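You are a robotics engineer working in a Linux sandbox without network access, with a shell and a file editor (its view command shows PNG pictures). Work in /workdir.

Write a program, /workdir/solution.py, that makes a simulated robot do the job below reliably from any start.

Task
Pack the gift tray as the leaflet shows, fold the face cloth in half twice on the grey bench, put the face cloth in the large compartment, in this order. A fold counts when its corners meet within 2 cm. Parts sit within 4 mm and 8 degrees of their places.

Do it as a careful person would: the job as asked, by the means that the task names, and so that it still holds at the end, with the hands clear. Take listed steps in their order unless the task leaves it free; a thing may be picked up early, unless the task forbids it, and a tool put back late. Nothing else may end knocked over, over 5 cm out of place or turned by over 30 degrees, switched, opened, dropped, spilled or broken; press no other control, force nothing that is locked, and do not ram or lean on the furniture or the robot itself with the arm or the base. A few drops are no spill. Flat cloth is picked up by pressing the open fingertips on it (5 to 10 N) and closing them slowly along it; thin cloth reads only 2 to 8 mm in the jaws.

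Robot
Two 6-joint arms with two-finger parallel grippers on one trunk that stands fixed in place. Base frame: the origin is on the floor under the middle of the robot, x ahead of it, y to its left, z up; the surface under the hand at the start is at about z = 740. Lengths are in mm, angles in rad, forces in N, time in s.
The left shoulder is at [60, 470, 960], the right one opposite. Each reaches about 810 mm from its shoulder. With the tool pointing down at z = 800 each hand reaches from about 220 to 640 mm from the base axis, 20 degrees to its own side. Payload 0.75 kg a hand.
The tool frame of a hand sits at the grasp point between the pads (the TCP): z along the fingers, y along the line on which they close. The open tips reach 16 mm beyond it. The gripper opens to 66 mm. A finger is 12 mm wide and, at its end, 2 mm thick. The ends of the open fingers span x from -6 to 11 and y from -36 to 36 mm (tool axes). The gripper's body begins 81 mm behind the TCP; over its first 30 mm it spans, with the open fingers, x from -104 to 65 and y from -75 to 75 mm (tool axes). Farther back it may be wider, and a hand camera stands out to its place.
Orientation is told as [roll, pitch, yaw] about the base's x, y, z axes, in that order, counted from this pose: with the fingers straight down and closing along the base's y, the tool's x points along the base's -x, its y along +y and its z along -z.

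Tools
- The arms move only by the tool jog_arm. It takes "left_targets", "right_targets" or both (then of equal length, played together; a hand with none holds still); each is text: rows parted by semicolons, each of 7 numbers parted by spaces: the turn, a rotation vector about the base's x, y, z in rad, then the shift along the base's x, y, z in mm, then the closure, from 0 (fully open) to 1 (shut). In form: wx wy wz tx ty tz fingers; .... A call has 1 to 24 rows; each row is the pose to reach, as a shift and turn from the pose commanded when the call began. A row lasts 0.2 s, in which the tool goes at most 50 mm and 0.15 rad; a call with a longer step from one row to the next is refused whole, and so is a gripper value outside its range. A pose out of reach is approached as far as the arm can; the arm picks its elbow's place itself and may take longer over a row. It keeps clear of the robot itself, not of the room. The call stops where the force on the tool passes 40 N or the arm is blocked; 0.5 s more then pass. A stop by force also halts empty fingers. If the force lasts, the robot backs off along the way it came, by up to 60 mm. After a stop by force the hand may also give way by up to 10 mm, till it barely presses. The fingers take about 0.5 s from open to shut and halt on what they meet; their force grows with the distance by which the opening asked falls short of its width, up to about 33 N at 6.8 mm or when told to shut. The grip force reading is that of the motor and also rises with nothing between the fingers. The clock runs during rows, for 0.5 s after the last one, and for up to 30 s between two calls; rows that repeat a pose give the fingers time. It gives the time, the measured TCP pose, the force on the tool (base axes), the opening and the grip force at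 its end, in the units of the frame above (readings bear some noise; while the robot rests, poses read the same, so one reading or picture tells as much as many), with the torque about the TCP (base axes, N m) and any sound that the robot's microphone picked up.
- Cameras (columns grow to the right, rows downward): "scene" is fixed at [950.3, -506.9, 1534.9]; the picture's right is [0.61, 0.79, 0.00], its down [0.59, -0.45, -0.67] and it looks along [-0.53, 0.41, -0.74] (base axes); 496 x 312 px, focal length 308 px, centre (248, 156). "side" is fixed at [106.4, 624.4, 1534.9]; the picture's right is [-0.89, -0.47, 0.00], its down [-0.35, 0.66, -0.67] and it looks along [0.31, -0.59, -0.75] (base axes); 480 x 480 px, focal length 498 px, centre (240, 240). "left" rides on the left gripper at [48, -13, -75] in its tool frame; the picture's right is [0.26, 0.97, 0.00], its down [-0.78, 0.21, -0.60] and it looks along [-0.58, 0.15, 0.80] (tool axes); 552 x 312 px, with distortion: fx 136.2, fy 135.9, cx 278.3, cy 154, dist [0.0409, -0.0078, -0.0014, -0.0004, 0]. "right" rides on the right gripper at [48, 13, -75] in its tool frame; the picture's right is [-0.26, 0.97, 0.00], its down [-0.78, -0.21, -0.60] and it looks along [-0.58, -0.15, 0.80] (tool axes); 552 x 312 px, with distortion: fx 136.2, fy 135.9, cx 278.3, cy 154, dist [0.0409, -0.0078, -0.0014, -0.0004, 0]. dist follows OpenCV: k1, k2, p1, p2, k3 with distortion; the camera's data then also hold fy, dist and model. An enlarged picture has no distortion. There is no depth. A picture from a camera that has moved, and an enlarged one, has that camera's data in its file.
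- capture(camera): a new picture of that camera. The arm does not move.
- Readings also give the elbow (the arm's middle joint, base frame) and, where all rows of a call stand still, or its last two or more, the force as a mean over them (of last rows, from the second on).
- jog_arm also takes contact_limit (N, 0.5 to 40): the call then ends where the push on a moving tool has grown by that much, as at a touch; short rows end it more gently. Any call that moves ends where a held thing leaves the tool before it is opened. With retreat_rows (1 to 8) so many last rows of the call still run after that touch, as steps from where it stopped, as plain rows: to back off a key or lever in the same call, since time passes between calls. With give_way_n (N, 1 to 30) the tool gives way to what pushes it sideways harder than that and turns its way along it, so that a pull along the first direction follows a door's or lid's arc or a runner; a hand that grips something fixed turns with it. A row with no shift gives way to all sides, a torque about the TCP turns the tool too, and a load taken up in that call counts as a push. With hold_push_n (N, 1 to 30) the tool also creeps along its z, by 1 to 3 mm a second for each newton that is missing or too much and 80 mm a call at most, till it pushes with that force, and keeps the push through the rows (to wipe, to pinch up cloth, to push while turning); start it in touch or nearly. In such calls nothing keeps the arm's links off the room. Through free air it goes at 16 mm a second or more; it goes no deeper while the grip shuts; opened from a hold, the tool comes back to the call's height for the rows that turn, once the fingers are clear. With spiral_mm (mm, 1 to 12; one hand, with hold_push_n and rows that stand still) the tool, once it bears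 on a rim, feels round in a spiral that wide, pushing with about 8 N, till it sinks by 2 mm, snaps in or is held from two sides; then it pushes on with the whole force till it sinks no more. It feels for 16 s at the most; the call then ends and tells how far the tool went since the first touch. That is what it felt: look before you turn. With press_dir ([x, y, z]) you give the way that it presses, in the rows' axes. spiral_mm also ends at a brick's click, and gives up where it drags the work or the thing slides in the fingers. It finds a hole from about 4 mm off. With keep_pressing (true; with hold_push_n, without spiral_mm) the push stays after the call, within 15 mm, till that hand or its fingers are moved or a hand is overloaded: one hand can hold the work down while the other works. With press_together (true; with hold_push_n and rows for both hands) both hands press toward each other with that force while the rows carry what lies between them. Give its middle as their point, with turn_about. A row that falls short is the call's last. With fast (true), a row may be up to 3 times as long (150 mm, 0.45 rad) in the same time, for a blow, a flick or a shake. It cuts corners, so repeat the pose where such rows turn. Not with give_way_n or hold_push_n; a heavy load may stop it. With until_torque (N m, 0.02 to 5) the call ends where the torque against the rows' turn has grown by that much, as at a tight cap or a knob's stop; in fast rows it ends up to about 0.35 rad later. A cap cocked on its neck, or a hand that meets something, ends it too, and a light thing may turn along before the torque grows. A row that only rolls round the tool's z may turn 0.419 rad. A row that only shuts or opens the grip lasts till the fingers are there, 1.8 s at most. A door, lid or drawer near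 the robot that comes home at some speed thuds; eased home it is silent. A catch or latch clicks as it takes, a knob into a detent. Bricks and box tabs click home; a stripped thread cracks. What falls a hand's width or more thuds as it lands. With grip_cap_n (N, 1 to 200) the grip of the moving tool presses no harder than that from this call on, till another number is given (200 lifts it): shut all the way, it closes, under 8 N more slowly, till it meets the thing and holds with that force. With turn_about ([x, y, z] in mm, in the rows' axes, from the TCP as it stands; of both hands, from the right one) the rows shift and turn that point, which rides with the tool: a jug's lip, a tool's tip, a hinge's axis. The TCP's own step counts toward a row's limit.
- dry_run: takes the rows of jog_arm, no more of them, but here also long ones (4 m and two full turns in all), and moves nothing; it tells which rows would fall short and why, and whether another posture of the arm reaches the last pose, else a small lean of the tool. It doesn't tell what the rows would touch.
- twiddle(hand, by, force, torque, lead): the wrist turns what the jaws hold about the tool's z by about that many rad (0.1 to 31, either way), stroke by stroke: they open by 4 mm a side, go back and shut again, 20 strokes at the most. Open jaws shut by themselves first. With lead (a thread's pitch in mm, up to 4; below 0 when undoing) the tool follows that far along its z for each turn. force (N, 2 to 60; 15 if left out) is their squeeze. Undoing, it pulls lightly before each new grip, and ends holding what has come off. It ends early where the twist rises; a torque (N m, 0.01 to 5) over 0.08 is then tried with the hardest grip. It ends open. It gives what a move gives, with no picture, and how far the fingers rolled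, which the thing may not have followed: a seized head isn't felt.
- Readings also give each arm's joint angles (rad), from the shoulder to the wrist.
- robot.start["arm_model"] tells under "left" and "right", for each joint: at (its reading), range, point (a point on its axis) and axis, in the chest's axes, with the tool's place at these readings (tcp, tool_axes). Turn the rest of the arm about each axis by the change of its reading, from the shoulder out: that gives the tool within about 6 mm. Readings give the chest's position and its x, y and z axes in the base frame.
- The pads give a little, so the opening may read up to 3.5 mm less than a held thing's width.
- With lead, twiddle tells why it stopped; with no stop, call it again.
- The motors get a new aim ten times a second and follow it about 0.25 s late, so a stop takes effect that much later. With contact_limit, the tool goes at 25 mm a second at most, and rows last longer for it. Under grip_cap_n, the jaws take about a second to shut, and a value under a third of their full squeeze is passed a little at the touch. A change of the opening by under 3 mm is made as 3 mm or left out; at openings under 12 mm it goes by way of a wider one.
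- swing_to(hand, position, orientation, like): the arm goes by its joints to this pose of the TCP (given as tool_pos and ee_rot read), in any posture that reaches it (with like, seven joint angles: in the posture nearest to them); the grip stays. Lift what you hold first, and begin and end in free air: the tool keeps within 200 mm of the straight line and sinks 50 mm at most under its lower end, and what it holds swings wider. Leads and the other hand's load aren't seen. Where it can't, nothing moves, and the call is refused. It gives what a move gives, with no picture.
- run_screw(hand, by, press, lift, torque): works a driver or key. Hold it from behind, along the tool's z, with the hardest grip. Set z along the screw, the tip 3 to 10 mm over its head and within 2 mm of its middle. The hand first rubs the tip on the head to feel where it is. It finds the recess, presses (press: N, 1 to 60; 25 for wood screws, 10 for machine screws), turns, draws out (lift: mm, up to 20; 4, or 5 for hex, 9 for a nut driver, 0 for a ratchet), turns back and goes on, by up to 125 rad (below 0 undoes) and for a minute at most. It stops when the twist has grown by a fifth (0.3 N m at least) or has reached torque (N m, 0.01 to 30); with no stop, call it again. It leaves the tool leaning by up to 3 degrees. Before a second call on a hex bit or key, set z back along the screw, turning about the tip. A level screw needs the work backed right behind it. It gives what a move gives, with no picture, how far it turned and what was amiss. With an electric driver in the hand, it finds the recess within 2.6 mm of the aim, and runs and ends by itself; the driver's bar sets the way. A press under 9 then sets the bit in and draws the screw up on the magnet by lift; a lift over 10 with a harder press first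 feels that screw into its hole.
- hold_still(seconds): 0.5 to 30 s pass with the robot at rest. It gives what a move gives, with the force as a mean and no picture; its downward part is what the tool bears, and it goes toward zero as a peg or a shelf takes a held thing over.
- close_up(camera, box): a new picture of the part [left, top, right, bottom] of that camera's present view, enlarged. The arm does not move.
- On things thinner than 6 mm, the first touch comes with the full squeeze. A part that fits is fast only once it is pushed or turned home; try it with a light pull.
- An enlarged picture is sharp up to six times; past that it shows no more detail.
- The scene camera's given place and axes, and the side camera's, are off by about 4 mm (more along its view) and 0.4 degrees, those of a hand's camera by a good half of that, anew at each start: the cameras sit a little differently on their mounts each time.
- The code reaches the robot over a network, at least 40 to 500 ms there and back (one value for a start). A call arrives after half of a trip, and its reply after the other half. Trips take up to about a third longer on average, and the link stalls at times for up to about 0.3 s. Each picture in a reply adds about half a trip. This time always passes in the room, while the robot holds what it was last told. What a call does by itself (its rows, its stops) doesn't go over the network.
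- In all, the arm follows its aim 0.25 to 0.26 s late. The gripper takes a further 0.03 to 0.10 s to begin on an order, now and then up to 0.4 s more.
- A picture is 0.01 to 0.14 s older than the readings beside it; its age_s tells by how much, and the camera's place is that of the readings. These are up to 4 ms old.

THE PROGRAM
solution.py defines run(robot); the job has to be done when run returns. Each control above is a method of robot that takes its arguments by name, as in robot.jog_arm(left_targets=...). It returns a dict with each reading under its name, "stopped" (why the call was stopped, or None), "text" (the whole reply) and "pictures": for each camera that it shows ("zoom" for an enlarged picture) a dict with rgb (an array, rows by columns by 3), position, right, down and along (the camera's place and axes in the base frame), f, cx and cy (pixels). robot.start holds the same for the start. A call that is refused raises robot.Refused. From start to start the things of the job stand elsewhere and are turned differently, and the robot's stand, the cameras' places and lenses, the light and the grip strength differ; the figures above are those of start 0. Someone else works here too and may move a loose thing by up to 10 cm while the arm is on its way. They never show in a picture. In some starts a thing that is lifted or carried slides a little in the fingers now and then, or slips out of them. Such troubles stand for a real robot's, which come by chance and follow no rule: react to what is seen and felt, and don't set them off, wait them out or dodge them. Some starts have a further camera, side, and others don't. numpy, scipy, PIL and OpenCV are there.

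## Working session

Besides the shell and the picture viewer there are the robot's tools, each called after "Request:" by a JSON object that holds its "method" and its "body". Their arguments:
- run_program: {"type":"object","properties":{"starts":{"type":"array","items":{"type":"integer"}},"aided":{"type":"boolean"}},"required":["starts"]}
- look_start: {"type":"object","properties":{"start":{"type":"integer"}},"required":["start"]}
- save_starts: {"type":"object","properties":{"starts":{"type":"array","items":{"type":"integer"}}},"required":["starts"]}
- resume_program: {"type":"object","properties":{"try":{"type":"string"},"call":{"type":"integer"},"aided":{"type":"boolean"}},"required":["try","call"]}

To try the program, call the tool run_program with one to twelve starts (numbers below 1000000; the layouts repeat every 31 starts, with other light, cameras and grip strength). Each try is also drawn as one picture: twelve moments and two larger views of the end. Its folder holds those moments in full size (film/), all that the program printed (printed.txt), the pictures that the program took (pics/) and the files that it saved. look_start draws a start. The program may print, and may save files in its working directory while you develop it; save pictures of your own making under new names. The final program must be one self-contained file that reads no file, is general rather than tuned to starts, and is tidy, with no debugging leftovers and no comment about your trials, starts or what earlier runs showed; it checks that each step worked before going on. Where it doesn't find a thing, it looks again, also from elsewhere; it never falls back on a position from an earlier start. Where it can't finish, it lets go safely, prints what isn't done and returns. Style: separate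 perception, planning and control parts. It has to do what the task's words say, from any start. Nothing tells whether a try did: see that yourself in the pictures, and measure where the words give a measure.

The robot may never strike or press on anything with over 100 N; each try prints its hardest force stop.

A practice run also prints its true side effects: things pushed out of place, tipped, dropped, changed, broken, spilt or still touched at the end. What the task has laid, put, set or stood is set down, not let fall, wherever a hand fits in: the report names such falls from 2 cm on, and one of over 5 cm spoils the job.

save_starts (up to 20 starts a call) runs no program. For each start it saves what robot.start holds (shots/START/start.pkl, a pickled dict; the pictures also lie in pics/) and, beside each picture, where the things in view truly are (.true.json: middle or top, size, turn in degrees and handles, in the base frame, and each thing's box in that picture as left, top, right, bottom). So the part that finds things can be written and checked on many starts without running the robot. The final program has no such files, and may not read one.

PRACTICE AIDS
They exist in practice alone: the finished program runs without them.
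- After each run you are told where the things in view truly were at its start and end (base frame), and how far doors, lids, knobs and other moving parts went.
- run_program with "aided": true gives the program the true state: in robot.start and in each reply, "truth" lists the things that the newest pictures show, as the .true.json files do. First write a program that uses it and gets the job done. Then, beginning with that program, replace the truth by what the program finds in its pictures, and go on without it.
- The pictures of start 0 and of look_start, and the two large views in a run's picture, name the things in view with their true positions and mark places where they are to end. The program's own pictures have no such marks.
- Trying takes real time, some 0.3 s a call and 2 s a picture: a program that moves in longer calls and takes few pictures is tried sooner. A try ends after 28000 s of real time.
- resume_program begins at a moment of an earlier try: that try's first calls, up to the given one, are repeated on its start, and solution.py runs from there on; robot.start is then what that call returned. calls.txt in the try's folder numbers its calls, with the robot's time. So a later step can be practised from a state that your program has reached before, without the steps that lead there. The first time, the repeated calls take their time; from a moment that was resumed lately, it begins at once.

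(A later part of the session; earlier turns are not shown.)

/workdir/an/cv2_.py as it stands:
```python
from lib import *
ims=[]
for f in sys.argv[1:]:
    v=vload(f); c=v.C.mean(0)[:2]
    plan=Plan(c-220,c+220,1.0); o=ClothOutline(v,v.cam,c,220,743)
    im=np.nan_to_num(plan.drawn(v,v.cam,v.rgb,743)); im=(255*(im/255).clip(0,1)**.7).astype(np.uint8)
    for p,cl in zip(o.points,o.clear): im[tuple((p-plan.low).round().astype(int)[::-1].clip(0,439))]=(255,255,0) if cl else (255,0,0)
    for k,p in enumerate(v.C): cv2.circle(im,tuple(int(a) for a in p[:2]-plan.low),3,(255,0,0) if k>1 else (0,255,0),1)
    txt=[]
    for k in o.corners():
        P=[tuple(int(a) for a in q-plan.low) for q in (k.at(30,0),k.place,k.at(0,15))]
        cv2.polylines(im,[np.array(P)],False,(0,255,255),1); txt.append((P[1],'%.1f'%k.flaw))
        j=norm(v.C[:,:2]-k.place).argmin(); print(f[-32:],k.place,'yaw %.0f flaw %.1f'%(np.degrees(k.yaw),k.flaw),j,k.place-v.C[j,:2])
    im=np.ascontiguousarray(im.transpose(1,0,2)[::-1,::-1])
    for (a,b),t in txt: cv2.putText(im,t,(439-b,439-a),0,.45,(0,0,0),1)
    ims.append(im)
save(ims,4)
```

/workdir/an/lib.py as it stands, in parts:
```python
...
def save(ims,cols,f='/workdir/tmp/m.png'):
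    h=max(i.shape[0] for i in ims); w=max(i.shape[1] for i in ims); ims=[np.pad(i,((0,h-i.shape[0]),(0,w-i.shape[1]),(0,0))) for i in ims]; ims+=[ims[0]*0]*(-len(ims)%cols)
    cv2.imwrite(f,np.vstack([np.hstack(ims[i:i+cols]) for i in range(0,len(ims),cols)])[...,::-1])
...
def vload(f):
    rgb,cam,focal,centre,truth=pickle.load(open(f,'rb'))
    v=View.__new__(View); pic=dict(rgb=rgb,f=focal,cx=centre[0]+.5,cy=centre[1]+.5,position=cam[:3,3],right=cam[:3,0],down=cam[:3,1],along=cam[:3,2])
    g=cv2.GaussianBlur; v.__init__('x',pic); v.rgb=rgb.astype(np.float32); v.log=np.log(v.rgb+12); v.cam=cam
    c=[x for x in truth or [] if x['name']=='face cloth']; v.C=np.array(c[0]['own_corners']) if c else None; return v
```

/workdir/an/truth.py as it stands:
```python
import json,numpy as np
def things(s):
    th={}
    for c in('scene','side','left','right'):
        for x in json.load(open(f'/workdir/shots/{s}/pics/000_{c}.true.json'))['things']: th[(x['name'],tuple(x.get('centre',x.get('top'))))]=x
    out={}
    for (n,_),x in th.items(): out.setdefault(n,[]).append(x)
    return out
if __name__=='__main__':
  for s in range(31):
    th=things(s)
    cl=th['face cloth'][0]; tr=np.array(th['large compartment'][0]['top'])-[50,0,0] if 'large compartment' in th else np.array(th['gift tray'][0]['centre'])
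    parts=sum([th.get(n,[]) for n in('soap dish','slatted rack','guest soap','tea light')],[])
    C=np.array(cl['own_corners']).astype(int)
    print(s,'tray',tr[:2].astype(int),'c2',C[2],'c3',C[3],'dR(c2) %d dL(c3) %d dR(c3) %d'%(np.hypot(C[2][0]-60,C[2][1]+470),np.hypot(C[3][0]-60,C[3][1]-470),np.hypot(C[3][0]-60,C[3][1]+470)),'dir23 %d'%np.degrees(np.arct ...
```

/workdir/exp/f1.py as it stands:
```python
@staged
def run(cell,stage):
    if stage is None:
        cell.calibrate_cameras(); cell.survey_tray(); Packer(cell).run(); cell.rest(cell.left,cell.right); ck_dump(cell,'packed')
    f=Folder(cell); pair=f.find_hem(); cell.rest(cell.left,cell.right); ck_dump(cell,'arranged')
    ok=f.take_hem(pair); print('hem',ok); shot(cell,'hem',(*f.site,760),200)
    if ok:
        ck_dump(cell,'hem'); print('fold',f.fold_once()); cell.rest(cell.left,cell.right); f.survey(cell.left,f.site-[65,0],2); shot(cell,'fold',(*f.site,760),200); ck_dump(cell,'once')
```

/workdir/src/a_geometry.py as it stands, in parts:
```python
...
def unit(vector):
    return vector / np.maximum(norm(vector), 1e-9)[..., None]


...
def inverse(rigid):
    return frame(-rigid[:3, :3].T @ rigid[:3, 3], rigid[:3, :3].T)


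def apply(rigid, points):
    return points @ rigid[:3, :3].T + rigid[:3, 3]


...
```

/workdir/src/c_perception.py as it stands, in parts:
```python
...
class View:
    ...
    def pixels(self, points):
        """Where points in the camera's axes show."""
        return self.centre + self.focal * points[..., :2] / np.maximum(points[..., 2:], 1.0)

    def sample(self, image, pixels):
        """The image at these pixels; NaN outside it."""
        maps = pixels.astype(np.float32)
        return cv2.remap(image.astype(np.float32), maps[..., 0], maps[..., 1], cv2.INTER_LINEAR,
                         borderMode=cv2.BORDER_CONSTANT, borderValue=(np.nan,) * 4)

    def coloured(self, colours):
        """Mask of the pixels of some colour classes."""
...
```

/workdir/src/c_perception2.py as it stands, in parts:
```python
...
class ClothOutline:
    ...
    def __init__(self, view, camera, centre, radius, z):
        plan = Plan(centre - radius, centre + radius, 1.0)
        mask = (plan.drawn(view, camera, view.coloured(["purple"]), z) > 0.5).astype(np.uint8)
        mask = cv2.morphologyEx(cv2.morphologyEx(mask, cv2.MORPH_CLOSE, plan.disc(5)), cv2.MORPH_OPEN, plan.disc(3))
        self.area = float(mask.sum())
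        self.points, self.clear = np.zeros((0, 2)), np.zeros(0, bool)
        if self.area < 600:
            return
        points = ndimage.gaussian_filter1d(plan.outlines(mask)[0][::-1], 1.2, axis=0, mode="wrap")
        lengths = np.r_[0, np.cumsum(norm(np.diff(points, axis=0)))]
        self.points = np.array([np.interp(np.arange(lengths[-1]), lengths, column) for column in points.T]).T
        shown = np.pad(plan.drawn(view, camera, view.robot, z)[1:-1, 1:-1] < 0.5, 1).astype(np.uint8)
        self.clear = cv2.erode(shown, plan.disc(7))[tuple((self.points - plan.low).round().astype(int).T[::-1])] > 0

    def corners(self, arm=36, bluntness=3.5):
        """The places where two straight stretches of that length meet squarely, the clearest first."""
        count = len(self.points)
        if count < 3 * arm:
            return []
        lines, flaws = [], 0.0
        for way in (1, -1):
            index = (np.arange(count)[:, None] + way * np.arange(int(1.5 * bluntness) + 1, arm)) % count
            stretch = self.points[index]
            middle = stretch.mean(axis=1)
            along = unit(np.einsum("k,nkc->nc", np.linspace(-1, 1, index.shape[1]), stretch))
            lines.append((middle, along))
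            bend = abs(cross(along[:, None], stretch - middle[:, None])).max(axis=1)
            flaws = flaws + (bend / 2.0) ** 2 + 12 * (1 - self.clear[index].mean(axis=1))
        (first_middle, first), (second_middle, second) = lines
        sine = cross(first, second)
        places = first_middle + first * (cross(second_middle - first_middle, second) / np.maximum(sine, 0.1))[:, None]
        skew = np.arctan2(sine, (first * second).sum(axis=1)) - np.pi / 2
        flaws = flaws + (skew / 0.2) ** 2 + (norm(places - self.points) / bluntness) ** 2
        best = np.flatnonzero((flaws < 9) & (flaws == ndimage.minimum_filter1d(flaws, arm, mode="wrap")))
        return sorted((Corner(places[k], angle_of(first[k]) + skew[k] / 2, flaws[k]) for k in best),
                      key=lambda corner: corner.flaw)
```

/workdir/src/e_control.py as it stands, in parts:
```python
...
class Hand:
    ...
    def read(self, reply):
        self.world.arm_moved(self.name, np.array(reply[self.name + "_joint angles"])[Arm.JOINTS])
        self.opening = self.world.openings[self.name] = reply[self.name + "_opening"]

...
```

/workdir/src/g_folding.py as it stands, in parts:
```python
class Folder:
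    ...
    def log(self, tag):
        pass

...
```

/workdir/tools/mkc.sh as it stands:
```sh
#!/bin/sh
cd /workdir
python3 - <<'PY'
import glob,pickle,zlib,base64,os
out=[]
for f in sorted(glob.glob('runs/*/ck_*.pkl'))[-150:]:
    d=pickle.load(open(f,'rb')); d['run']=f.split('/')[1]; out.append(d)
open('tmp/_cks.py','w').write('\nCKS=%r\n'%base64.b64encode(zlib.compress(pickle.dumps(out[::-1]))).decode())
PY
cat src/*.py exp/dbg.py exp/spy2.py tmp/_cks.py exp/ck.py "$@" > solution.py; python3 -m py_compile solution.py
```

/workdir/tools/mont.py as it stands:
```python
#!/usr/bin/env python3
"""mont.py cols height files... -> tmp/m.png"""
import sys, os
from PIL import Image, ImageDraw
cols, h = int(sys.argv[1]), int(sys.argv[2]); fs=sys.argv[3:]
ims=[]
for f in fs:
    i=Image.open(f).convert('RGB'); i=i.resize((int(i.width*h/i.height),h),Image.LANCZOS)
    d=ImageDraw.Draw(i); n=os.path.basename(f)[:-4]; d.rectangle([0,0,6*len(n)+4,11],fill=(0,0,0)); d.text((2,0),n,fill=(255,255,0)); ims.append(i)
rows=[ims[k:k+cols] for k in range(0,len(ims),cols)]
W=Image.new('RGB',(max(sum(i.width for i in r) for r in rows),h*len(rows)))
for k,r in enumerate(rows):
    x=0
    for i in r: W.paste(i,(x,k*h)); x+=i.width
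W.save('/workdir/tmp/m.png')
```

View /workdir/tmp/m.png

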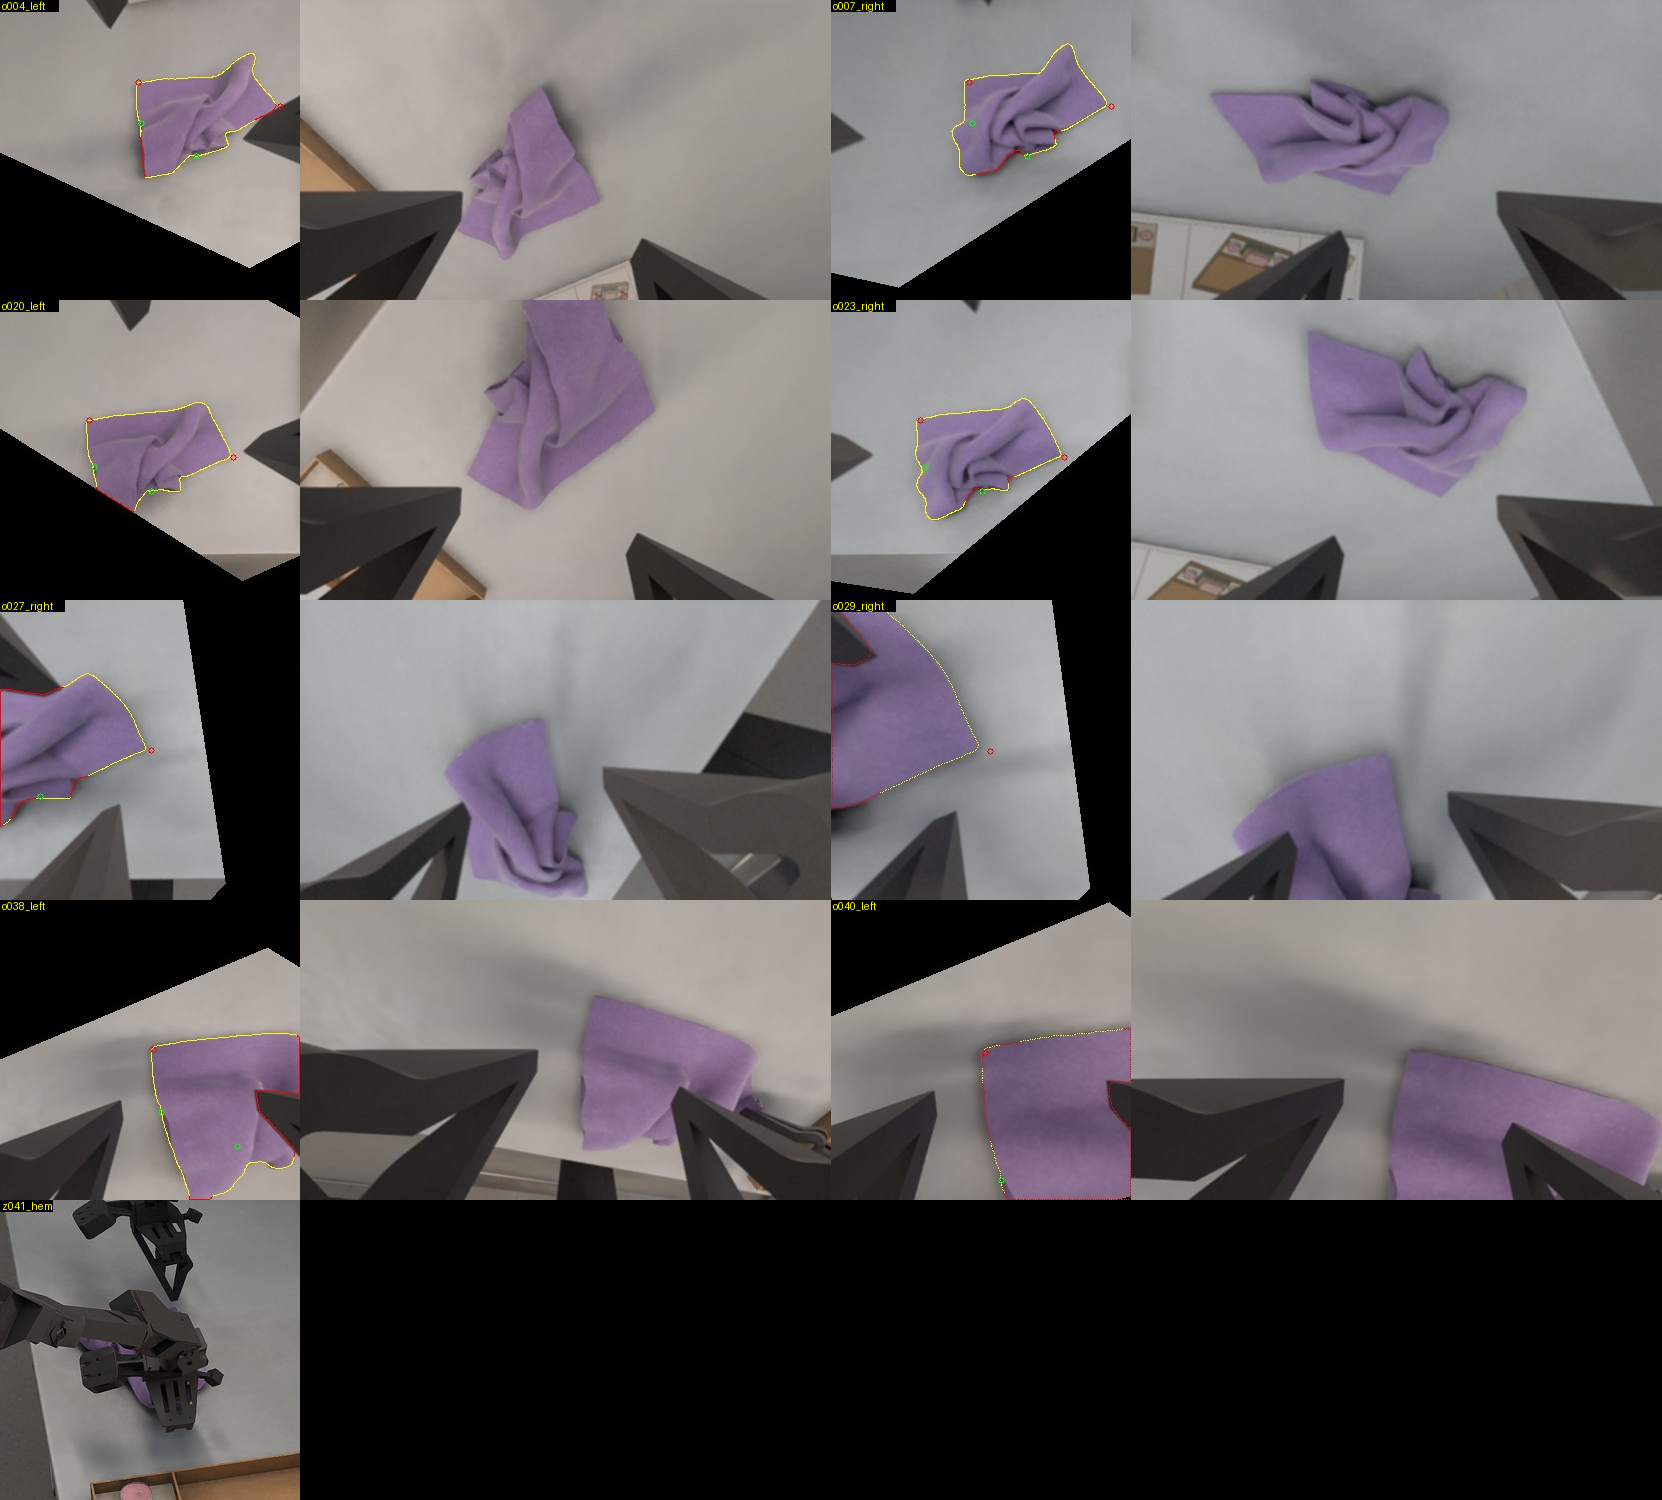

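```bash
cd /workdir/an && cat > dk.py <<'EOF'
from lib import *
ims=[]
for f in sys.argv[1:]:
    v=vload(f); lv=v.log.mean(2)-v.white.mean()
    im=cv2.applyColorMap(((lv+1.5)/1.6*255).clip(0,255).astype(np.uint8)//16*16,cv2.COLORMAP_TURBO)[...,::-1].copy(); im[v.coloured(['purple'])]=255
    print(f[-25:],np.exp(v.white)-12); ims.append(im)
bar=cv2.applyColorMap(np.tile((np.arange(544)//34*16).astype(np.uint8),(40,1)),cv2.COLORMAP_TURBO)[...,::-1].copy()
for k in range(16): cv2.putText(bar,'%.1f'%(1.5-k*.1),(k*34+2,25),0,.4,(255,255,255),1)
save(ims+[bar],3)
EOF
python3 dk.py ../runs/019_start14/v0{27,29,38,40}*.pkl ../runs/012_start15/v01[459]*.pkl ../runs/018_start23/v182*
```

```text
19_start14/v027_right.pkl [137.24 139.11 141.11]
19_start14/v029_right.pkl [137.33 139.1  140.56]
019_start14/v038_left.pkl [139.84 132.54 127.32]
019_start14/v040_left.pkl [130.46 123.01 117.05]
012_start15/v014_Llay.pkl [148.12 143.7  139.85]
012_start15/v015_Rlay.pkl [160.76 157.63 150.19]
12_start15/v019_Lover.pkl [138.39 134.6  131.05]
tart23/v182_left_near.pkl [184.4  174.27 162.21]
```

View /workdir/tmp/m.png

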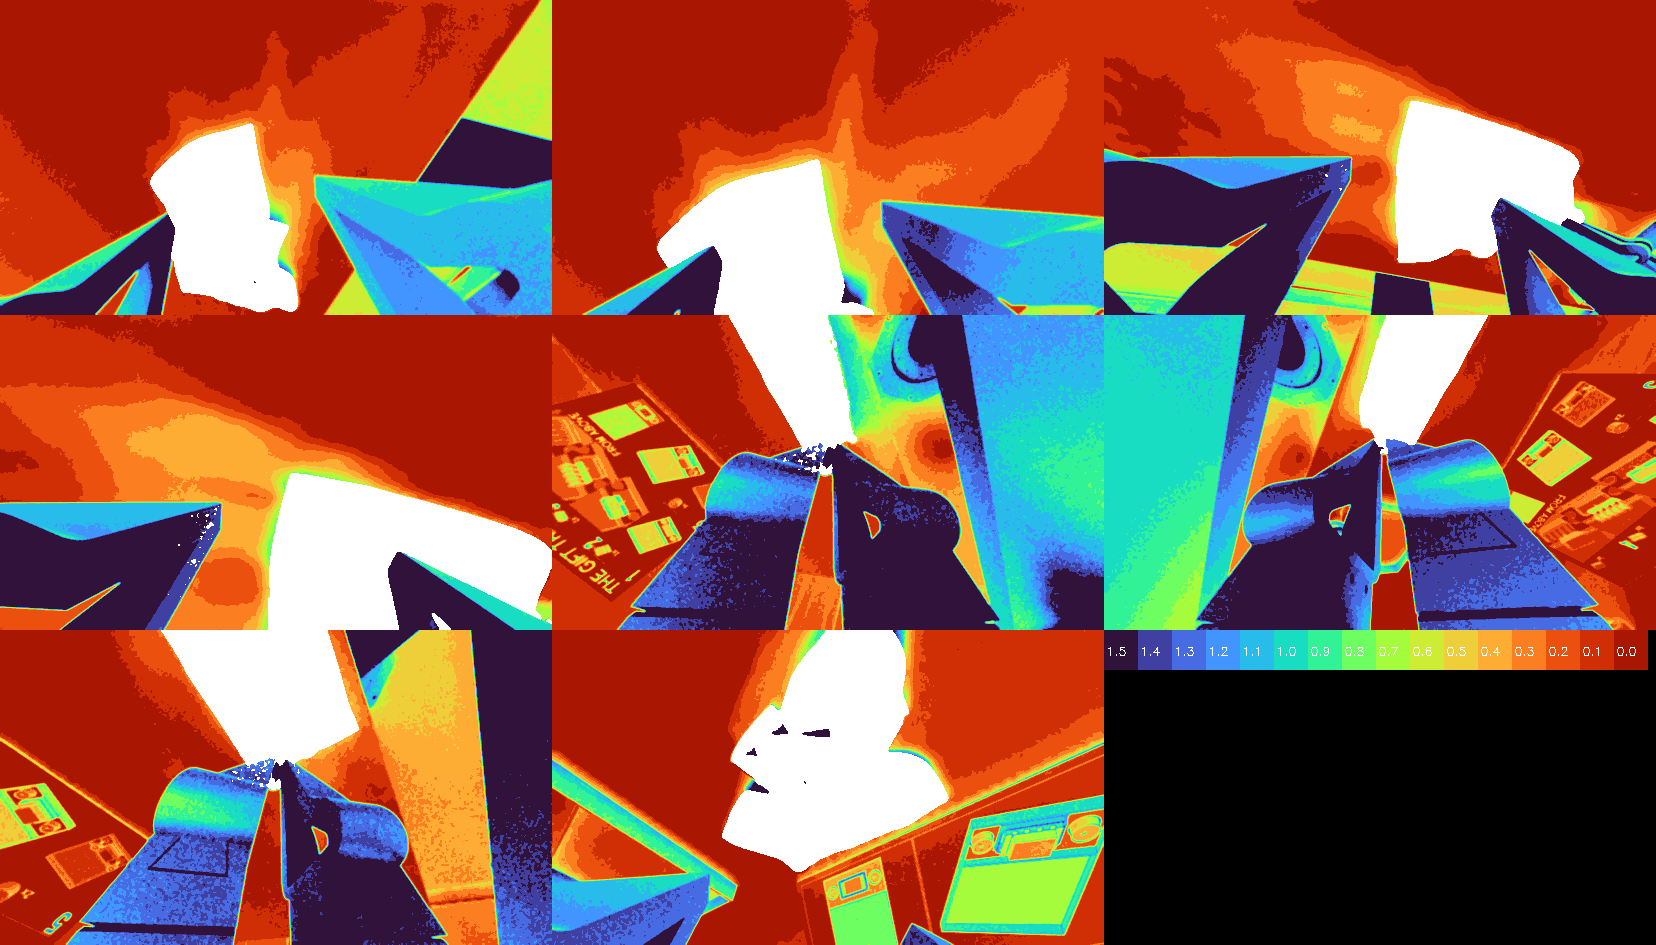

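```bash
cd /workdir && python3 - <<'EOF'
p='/workdir/src/c_perception2.py'; s=open(p).read()
a=s.index('        shown = np.pad'); b=s.index('    def corners')
s=s[:a]+'''        outward = unit(np.roll(self.points, -3, axis=0) - np.roll(self.points, 3, axis=0))[:, ::-1] * [1, -1]
        beside = np.c_[self.points + 6 * outward, np.full(len(outward), z)]
        level = view.sample((view.log - view.white).mean(axis=2), view.pixels(apply(inverse(camera), beside))[None])[0]
        self.clear = (level > -0.82) & (abs(self.points - centre) < radius - 3).all(axis=1)

'''+s[b:]
open(p,'w').write(s)
EOF
cd an; python3 cv2_.py ../runs/018_start*/v*near.pkl ../runs/019_start14/v0{27,29,38,40}*.pkl | cut -c1-120; cd ..; tools/mkc.sh exp/f1.py; grep -n "" runs/019_start14/calls.txt | sed -n '350,357p'
```

```text
s/018_start1/v296_right_near.pkl [ 606.3  -101.06] yaw 175 flaw 0.6 3 [ 9.3  -3.06]
s/018_start1/v296_right_near.pkl [ 477.48 -298.76] yaw 11 flaw 1.3 2 [ 0.48 -4.76]
s/018_start1/v296_right_near.pkl [ 574.64 -272.27] yaw 96 flaw 2.0 2 [97.64 21.73]
s/018_start1/v296_right_near.pkl [ 445.37 -191.2 ] yaw -13 flaw 5.0 1 [ -5.63 -52.2 ]
s/018_start1/v296_right_near.pkl [479.21 -38.94] yaw -120 flaw 7.7 0 [-51.79  41.06]
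s/018_start1/v296_right_near.pkl [539.86 -65.41] yaw 180 flaw 7.9 0 [ 8.86 14.59]
ns/018_start1/v299_left_near.pkl [606.75 -96.17] yaw 175 flaw 0.6 3 [9.75 1.83]
ns/018_start1/v299_left_near.pkl [ 479.69 -294.38] yaw 12 flaw 3.2 2 [ 2.69 -0.38]
ns/018_start1/v299_left_near.pkl [473.47 -47.62] yaw -104 flaw 4.6 0 [-57.53  32.38]
ns/018_start1/v299_left_near.pkl [ 445.35 -190.17] yaw -9 flaw 5.4 1 [ -5.65 -51.17]
/018_start11/v313_right_near.pkl [654.11  33.85] yaw -175 flaw 0.6 3 [ 7.11 -0.15]
/018_start11/v313_right_near.pkl [ 590.3  -191.21] yaw 28 flaw 1.3 2 [ 6.3  -6.21]
/018_start11/v313_right_near.pkl [ 685.25 -136.25] yaw 120 flaw 4.6 2 [101.25  48.75]
/018_start11/v313_right_near.pkl [ 528.85 -103.87] yaw 3 flaw 8.3 1 [ 12.85 -50.87]
s/018_start11/v316_left_near.pkl [655.11  33.9 ] yaw -176 flaw 0.7 3 [ 8.11 -0.1 ]
s/018_start11/v316_left_near.pkl [ 593.9 -192.4] yaw 29 flaw 3.0 2 [ 9.9 -7.4]
s/018_start11/v316_left_near.pkl [504.57  34.51] yaw -90 flaw 3.3 0 [-65.43   0.51]
s/018_start11/v316_left_near.pkl [ 532.31 -108.33] yaw 6 flaw 7.8 1 [ 16.31 -55.33]
/018_start14/v326_right_near.pkl [654.33  93.67] yaw -174 flaw 1.0 3 [3.33 8.67]
/018_start14/v326_right_near.pkl [ 617.99 -129.51] yaw 36 flaw 1.8 2 [4.99 2.49]
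/018_start14/v326_right_near.pkl [574.53 116.55] yaw -146 flaw 4.8 0 [-13.47  35.55]
/018_start14/v326_right_near.pkl [505.25  97.11] yaw -79 flaw 6.1 0 [-82.75  16.11]
/018_start14/v326_right_near.pkl [550.85 -46.63] yaw 9 flaw 8.6 1 [ 13.85 -43.63]
s/018_start14/v329_left_near.pkl [649.05  87.84] yaw -175 flaw 0.9 3 [-1.95  2.84]
s/018_start14/v329_left_near.pkl [502.24  76.19] yaw -84 flaw 1.6 0 [-85.76  -4.81]
s/018_start14/v329_left_near.pkl [549.66 -52.61] yaw 10 flaw 9.0 1 [ 12.66 -49.61]
/018_start23/v179_right_near.pkl [ 500.6  -280.91] yaw 21 flaw 0.5 2 [-1.4  -3.91]
/018_start23/v179_right_near.pkl [597.18 -60.4 ] yaw -175 flaw 0.7 3 [ 4.18 -1.4 ]
/018_start23/v179_right_near.pkl [476.18 -32.26] yaw -138 flaw 3.6 0 [-34.82  25.74]
/018_start23/v179_right_near.pkl [ 592.64 -235.94] yaw 102 flaw 3.8 2 [90.64 41.06]
/018_start23/v179_right_near.pkl [ 450.76 -186.1 ] yaw 1 flaw 4.2 1 [  1.76 -51.1 ]
s/018_start23/v182_left_near.pkl [593.65 -60.44] yaw -173 flaw 0.8 3 [ 0.65 -1.44]
s/018_start23/v182_left_near.pkl [ 593.84 -245.45] yaw 96 flaw 1.8 2 [91.84 31.55]
s/018_start23/v182_left_near.pkl [ 500.97 -283.84] yaw 23 flaw 2.7 2 [-1.03 -6.84]
s/018_start23/v182_left_near.pkl [ 450.83 -194.6 ] yaw 6 flaw 4.3 1 [  1.83 -59.6 ]
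/runs/019_start14/v027_right.pkl [434.85 -60.29] yaw 23 flaw 0.2 2 [0.85 5.71]
/runs/019_start14/v027_right.pkl [490.77 165.15] yaw -173 flaw 0.8 3 [ 0.77 10.15]
/runs/019_start14/v027_right.pkl [523.78   5.13] yaw 130 flaw 3.4 2 [89.78 71.13]
/runs/019_start14/v027_right.pkl [325.09 166.12] yaw -84 flaw 8.4 0 [-92.91  19.12]
/runs/019_start14/v029_right.pkl [435.12 -59.54] yaw 23 flaw 0.1 2 [1.12 6.46]
./runs/019_start14/v038_left.pkl [491.63 157.67] yaw -173 flaw 0.5 3 [1.63 2.67]
./runs/019_start14/v038_left.pkl [311.1 110.7] yaw -71 flaw 1.4 1 [-68.9  50.7]
./runs/019_start14/v040_left.pkl [492.32 157.16] yaw -173 flaw 0.6 3 [2.32 2.16]
350:350 431.4 s close_up
351:351 433.9 s jog_arm
352:352 436.9 s jog_arm
353:353 437.0 s close_up
354:354 439.9 s jog_arm
355:355 441.0 s hold_still
356:356 445.4 s jog_arm
357:357 445.5 s close_up
```

Request:
{"method": "resume_program", "body": {"try": "018_start14", "call": 330, "aided": true}}

```text
start 14: the program ran to its end; ended at 513 s after 71 calls; force stops 0; side effects: none; picture: runs/020_start14/film.png
truly, at the start (base frame, mm): soap dish middle [422.0, 76.0, 749.0], turned -70.0 degrees; slatted rack middle [348.0, 407.0, 751.0], turned -141.0 degrees; guest soap middle [583.0, 315.0, 751.0], turned 39.0 degrees; tea light middle [414.0, 229.0, 752.0], turned -108.0 degrees; tea light middle [451.0, 541.0, 752.0], turned 50.0 degrees; face cloth middle [582.0, 5.0, 763.0], its own corners [[588.0, 81.0, 746.0], [537.0, -3.0, 743.0], [613.0, -132.0, 743.0], [651.0, 85.0, 744.0]], 31% lying open; grey bench top [682.0, -2.0, 740.0], turned -90.0 degrees; large compartment top [527.0, -302.0, 744.0], turned -90.0 degrees; gift tray middle [477.0, -302.0, 754.0], turned -90.0 degrees
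truly, at the end (base frame, mm): soap dish middle [372.0, -302.0, 753.0], turned -90.0 degrees; slatted rack middle [374.0, -301.0, 759.0], turned 90.0 degrees; guest soap middle [373.0, -302.0, 782.0], turned -90.0 degrees; tea light middle [373.0, -382.0, 756.0], turned -140.0 degrees; tea light middle [374.0, -221.0, 756.0], turned -9.0 degrees; face cloth middle [388.0, 32.0, 746.0], its own corners [[479.0, 168.0, 744.0], [463.0, -103.0, 744.0], [429.0, -105.0, 750.0], [444.0, 155.0, 755.0]], 57% lying open; grey bench top [682.0, -2.0, 740.0], turned -90.0 degrees; large compartment top [517.0, -301.0, 744.0], turned -90.0 degrees; gift tray middle [467.0, -301.0, 754.0], turned -90.0 degrees
```

```bash
cd /workdir; r=$(ls -d runs/* | tail -1); cat $r/out.txt | sed 's/np.float64//g' | cut -c1-250; python3 tools/mont.py 2 300 $(ls $r/o*.jpg | tail -n +7) $r/z*.png
```

```text
RESUMED 018_start14 packed 399.6 399.6
pair [(array([ 615.66, -129.72]), (33.76224293843991), (7.000881983065798)), (array([650.41,  90.64]), (-174.41709477252803), (1.4039163180970355))]
down     n10 t414 [[583, 84, 746], [538, -3, 743], [610, -130, 743], [650, 88, 744]] 0.3 798.0 | r [561.3  -4.2 758.5] o64.4 Fz3
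pinched  n12 t418 [[579, 85, 749], [546, -2, 743], [578, -119, 743], [651, 92, 744]] 0.3 805.0 | r [560.7  -3.7 755.5] o15.0 Fz4
dragged  n13 t421 [[416, 137, 747], [389, 48, 743], [432, -65, 743], [487, 152, 743]] 0.31 806.0 | r [403.4  45.1 755.2] o14.5 Fz-2
open     n14 t424 [[420, 143, 744], [380, 58, 743], [432, -66, 743], [492, 154, 744]] 0.32 801.0 | r [400.4  44.7 754.8] o59.7 Fz-3
free     n15 t425 [[420, 143, 744], [380, 58, 743], [432, -66, 743], [492, 154, 744]] 0.32 801.0 | r [398.6  46.8 819.4] o59.7 Fz-4
pair [(array([433.33, -63.84]), (22.968438693169283), (0.6996311693701225)), (array([491.52, 158.24]), (-172.87425421592465), (1.084941405123111))]
CHECKPOINT arranged own call 25 t 441.3
  corner right [433.2  -60.47] 22.209970577101625 0.1753655699141801
  corner right [433.13 -60.47] 22.092144126869748 0.06382492400157411
down     n33 t451 [[420, 143, 744], [380, 58, 743], [433, -66, 743], [492, 154, 744]] 0.32 801.0 | r [437.4 -39.6 744.1] o36.4 Fz7
pinched  n35 t455 [[420, 143, 744], [380, 58, 743], [441, -62, 742], [492, 154, 744]] 0.31 801.0 | r [440.2 -38.1 743.7] o4.2 Fz4
  miss [-5.69 -4.56 -3.69  0.01 -0.01 -0.02]
aside    n36 t458 [[420, 143, 744], [378, 59, 744], [460, -47, 756], [493, 154, 744]] 0.32 799.0 | r [440.7 -37.2 758.4] o4.1 Fz-5
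  corner left [494.47 155.41] -175.4743335184715 0.5735265873086268
  corner left [494.53 155.81] -173.75652843210395 0.5179009798994609
down     n44 t470 [[420, 143, 744], [378, 59, 744], [461, -47, 759], [492, 153, 745]] 0.32 799.0 | l [479.6 146.8 739.3] o35.9 Fz9 | r [441.8 -37.6 760.5] o4.1 Fz-4
down     n45 t470 [[420, 143, 744], [378, 59, 744], [461, -47, 759], [493, 153, 745]] 0.32 799.0 | l [479.6 146.3 739.7] o36.2 Fz9 | r [442.6 -37.2 761.7] o4.1 Fz-4
pinched  n47 t474 [[421, 142, 746], [378, 59, 744], [462, -47, 760], [482, 143, 760]] 0.31 799.0 | l [480.8 142.2 739.8] o3.2 Fz8 | r [442.2 -37.5 761.7] o4.1 Fz-2
  miss [-1.26  3.93  0.23  0.01 -0.01  0.01]
hem True
CHECKPOINT hem own call 49 t 475.7
spread   n50 t478 [[422, 143, 749], [378, 59, 744], [481, -55, 867], [461, 131, 887]] 0.3 887.0 | l [461.4 127.5 867.2] o2.9 Fz-2 | r [460.3 -45.7 863.8] o3.9 Fz-4
spread   n51 t480 [[547, 155, 797], [502, -106, 813], [547, -70, 1055], [521, 142, 1063]] 0.24 1063.0 | l [ 524.   137.7 1043.6] o2.9 Fz-7 | r [ 527.1  -57.3 1049.5] o4.1 Fz-3
spread   n52 t485 [[478, 170, 744], [461, -104, 744], [362, -67, 868], [342, 141, 881]] 0.58 881.0 | l [346.9 138.4 862.3] o2.9 Fz0 | r [343.6 -57.  861.9] o4.1 Fz-0
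  lower [None, None]
spread   n55 t487 [[478, 170, 744], [461, -104, 744], [410, -75, 821], [388, 129, 838]] 0.57 838.0 | l [388.9 126.3 818.6] o2.9 Fz0 | r [390.6 -65.8 819. ] o4.1 Fz1
  lower [None, None]
spread   n58 t489 [[478, 170, 744], [461, -104, 744], [431, -75, 778], [414, 131, 798]] 0.57 798.0 | l [412.  127.6 779. ] o2.9 Fz2 | r [411.6 -66.3 778.9] o4.1 Fz1
  lower [None, None]
spread   n61 t491 [[479, 166, 744], [463, -103, 744], [446, -73, 757], [426, 130, 776]] 0.56 776.0 | l [424.5 126.6 756.3] o2.9 Fz3 | r [426.8 -63.3 757.1] o4.1 Fz1
open     n62 t492 [[479, 167, 744], [463, -103, 744], [444, -82, 760], [430, 138, 776]] 0.57 776.0 | l [426.8 125.4 756.1] o29.9 Fz1 | r [427.  -62.8 757.1] o29.9 Fz1
free     n63 t494 [[479, 168, 744], [463, -103, 744], [429, -105, 750], [444, 155, 755]] 0.57 759.0 | l [425.1 129.  821.9] o29.9 Fz-5 | r [424.8 -67.4 818.4] o29.9 Fz-4
fold True
CHECKPOINT once own call 71 t 513.0
real 326 sim 513
```

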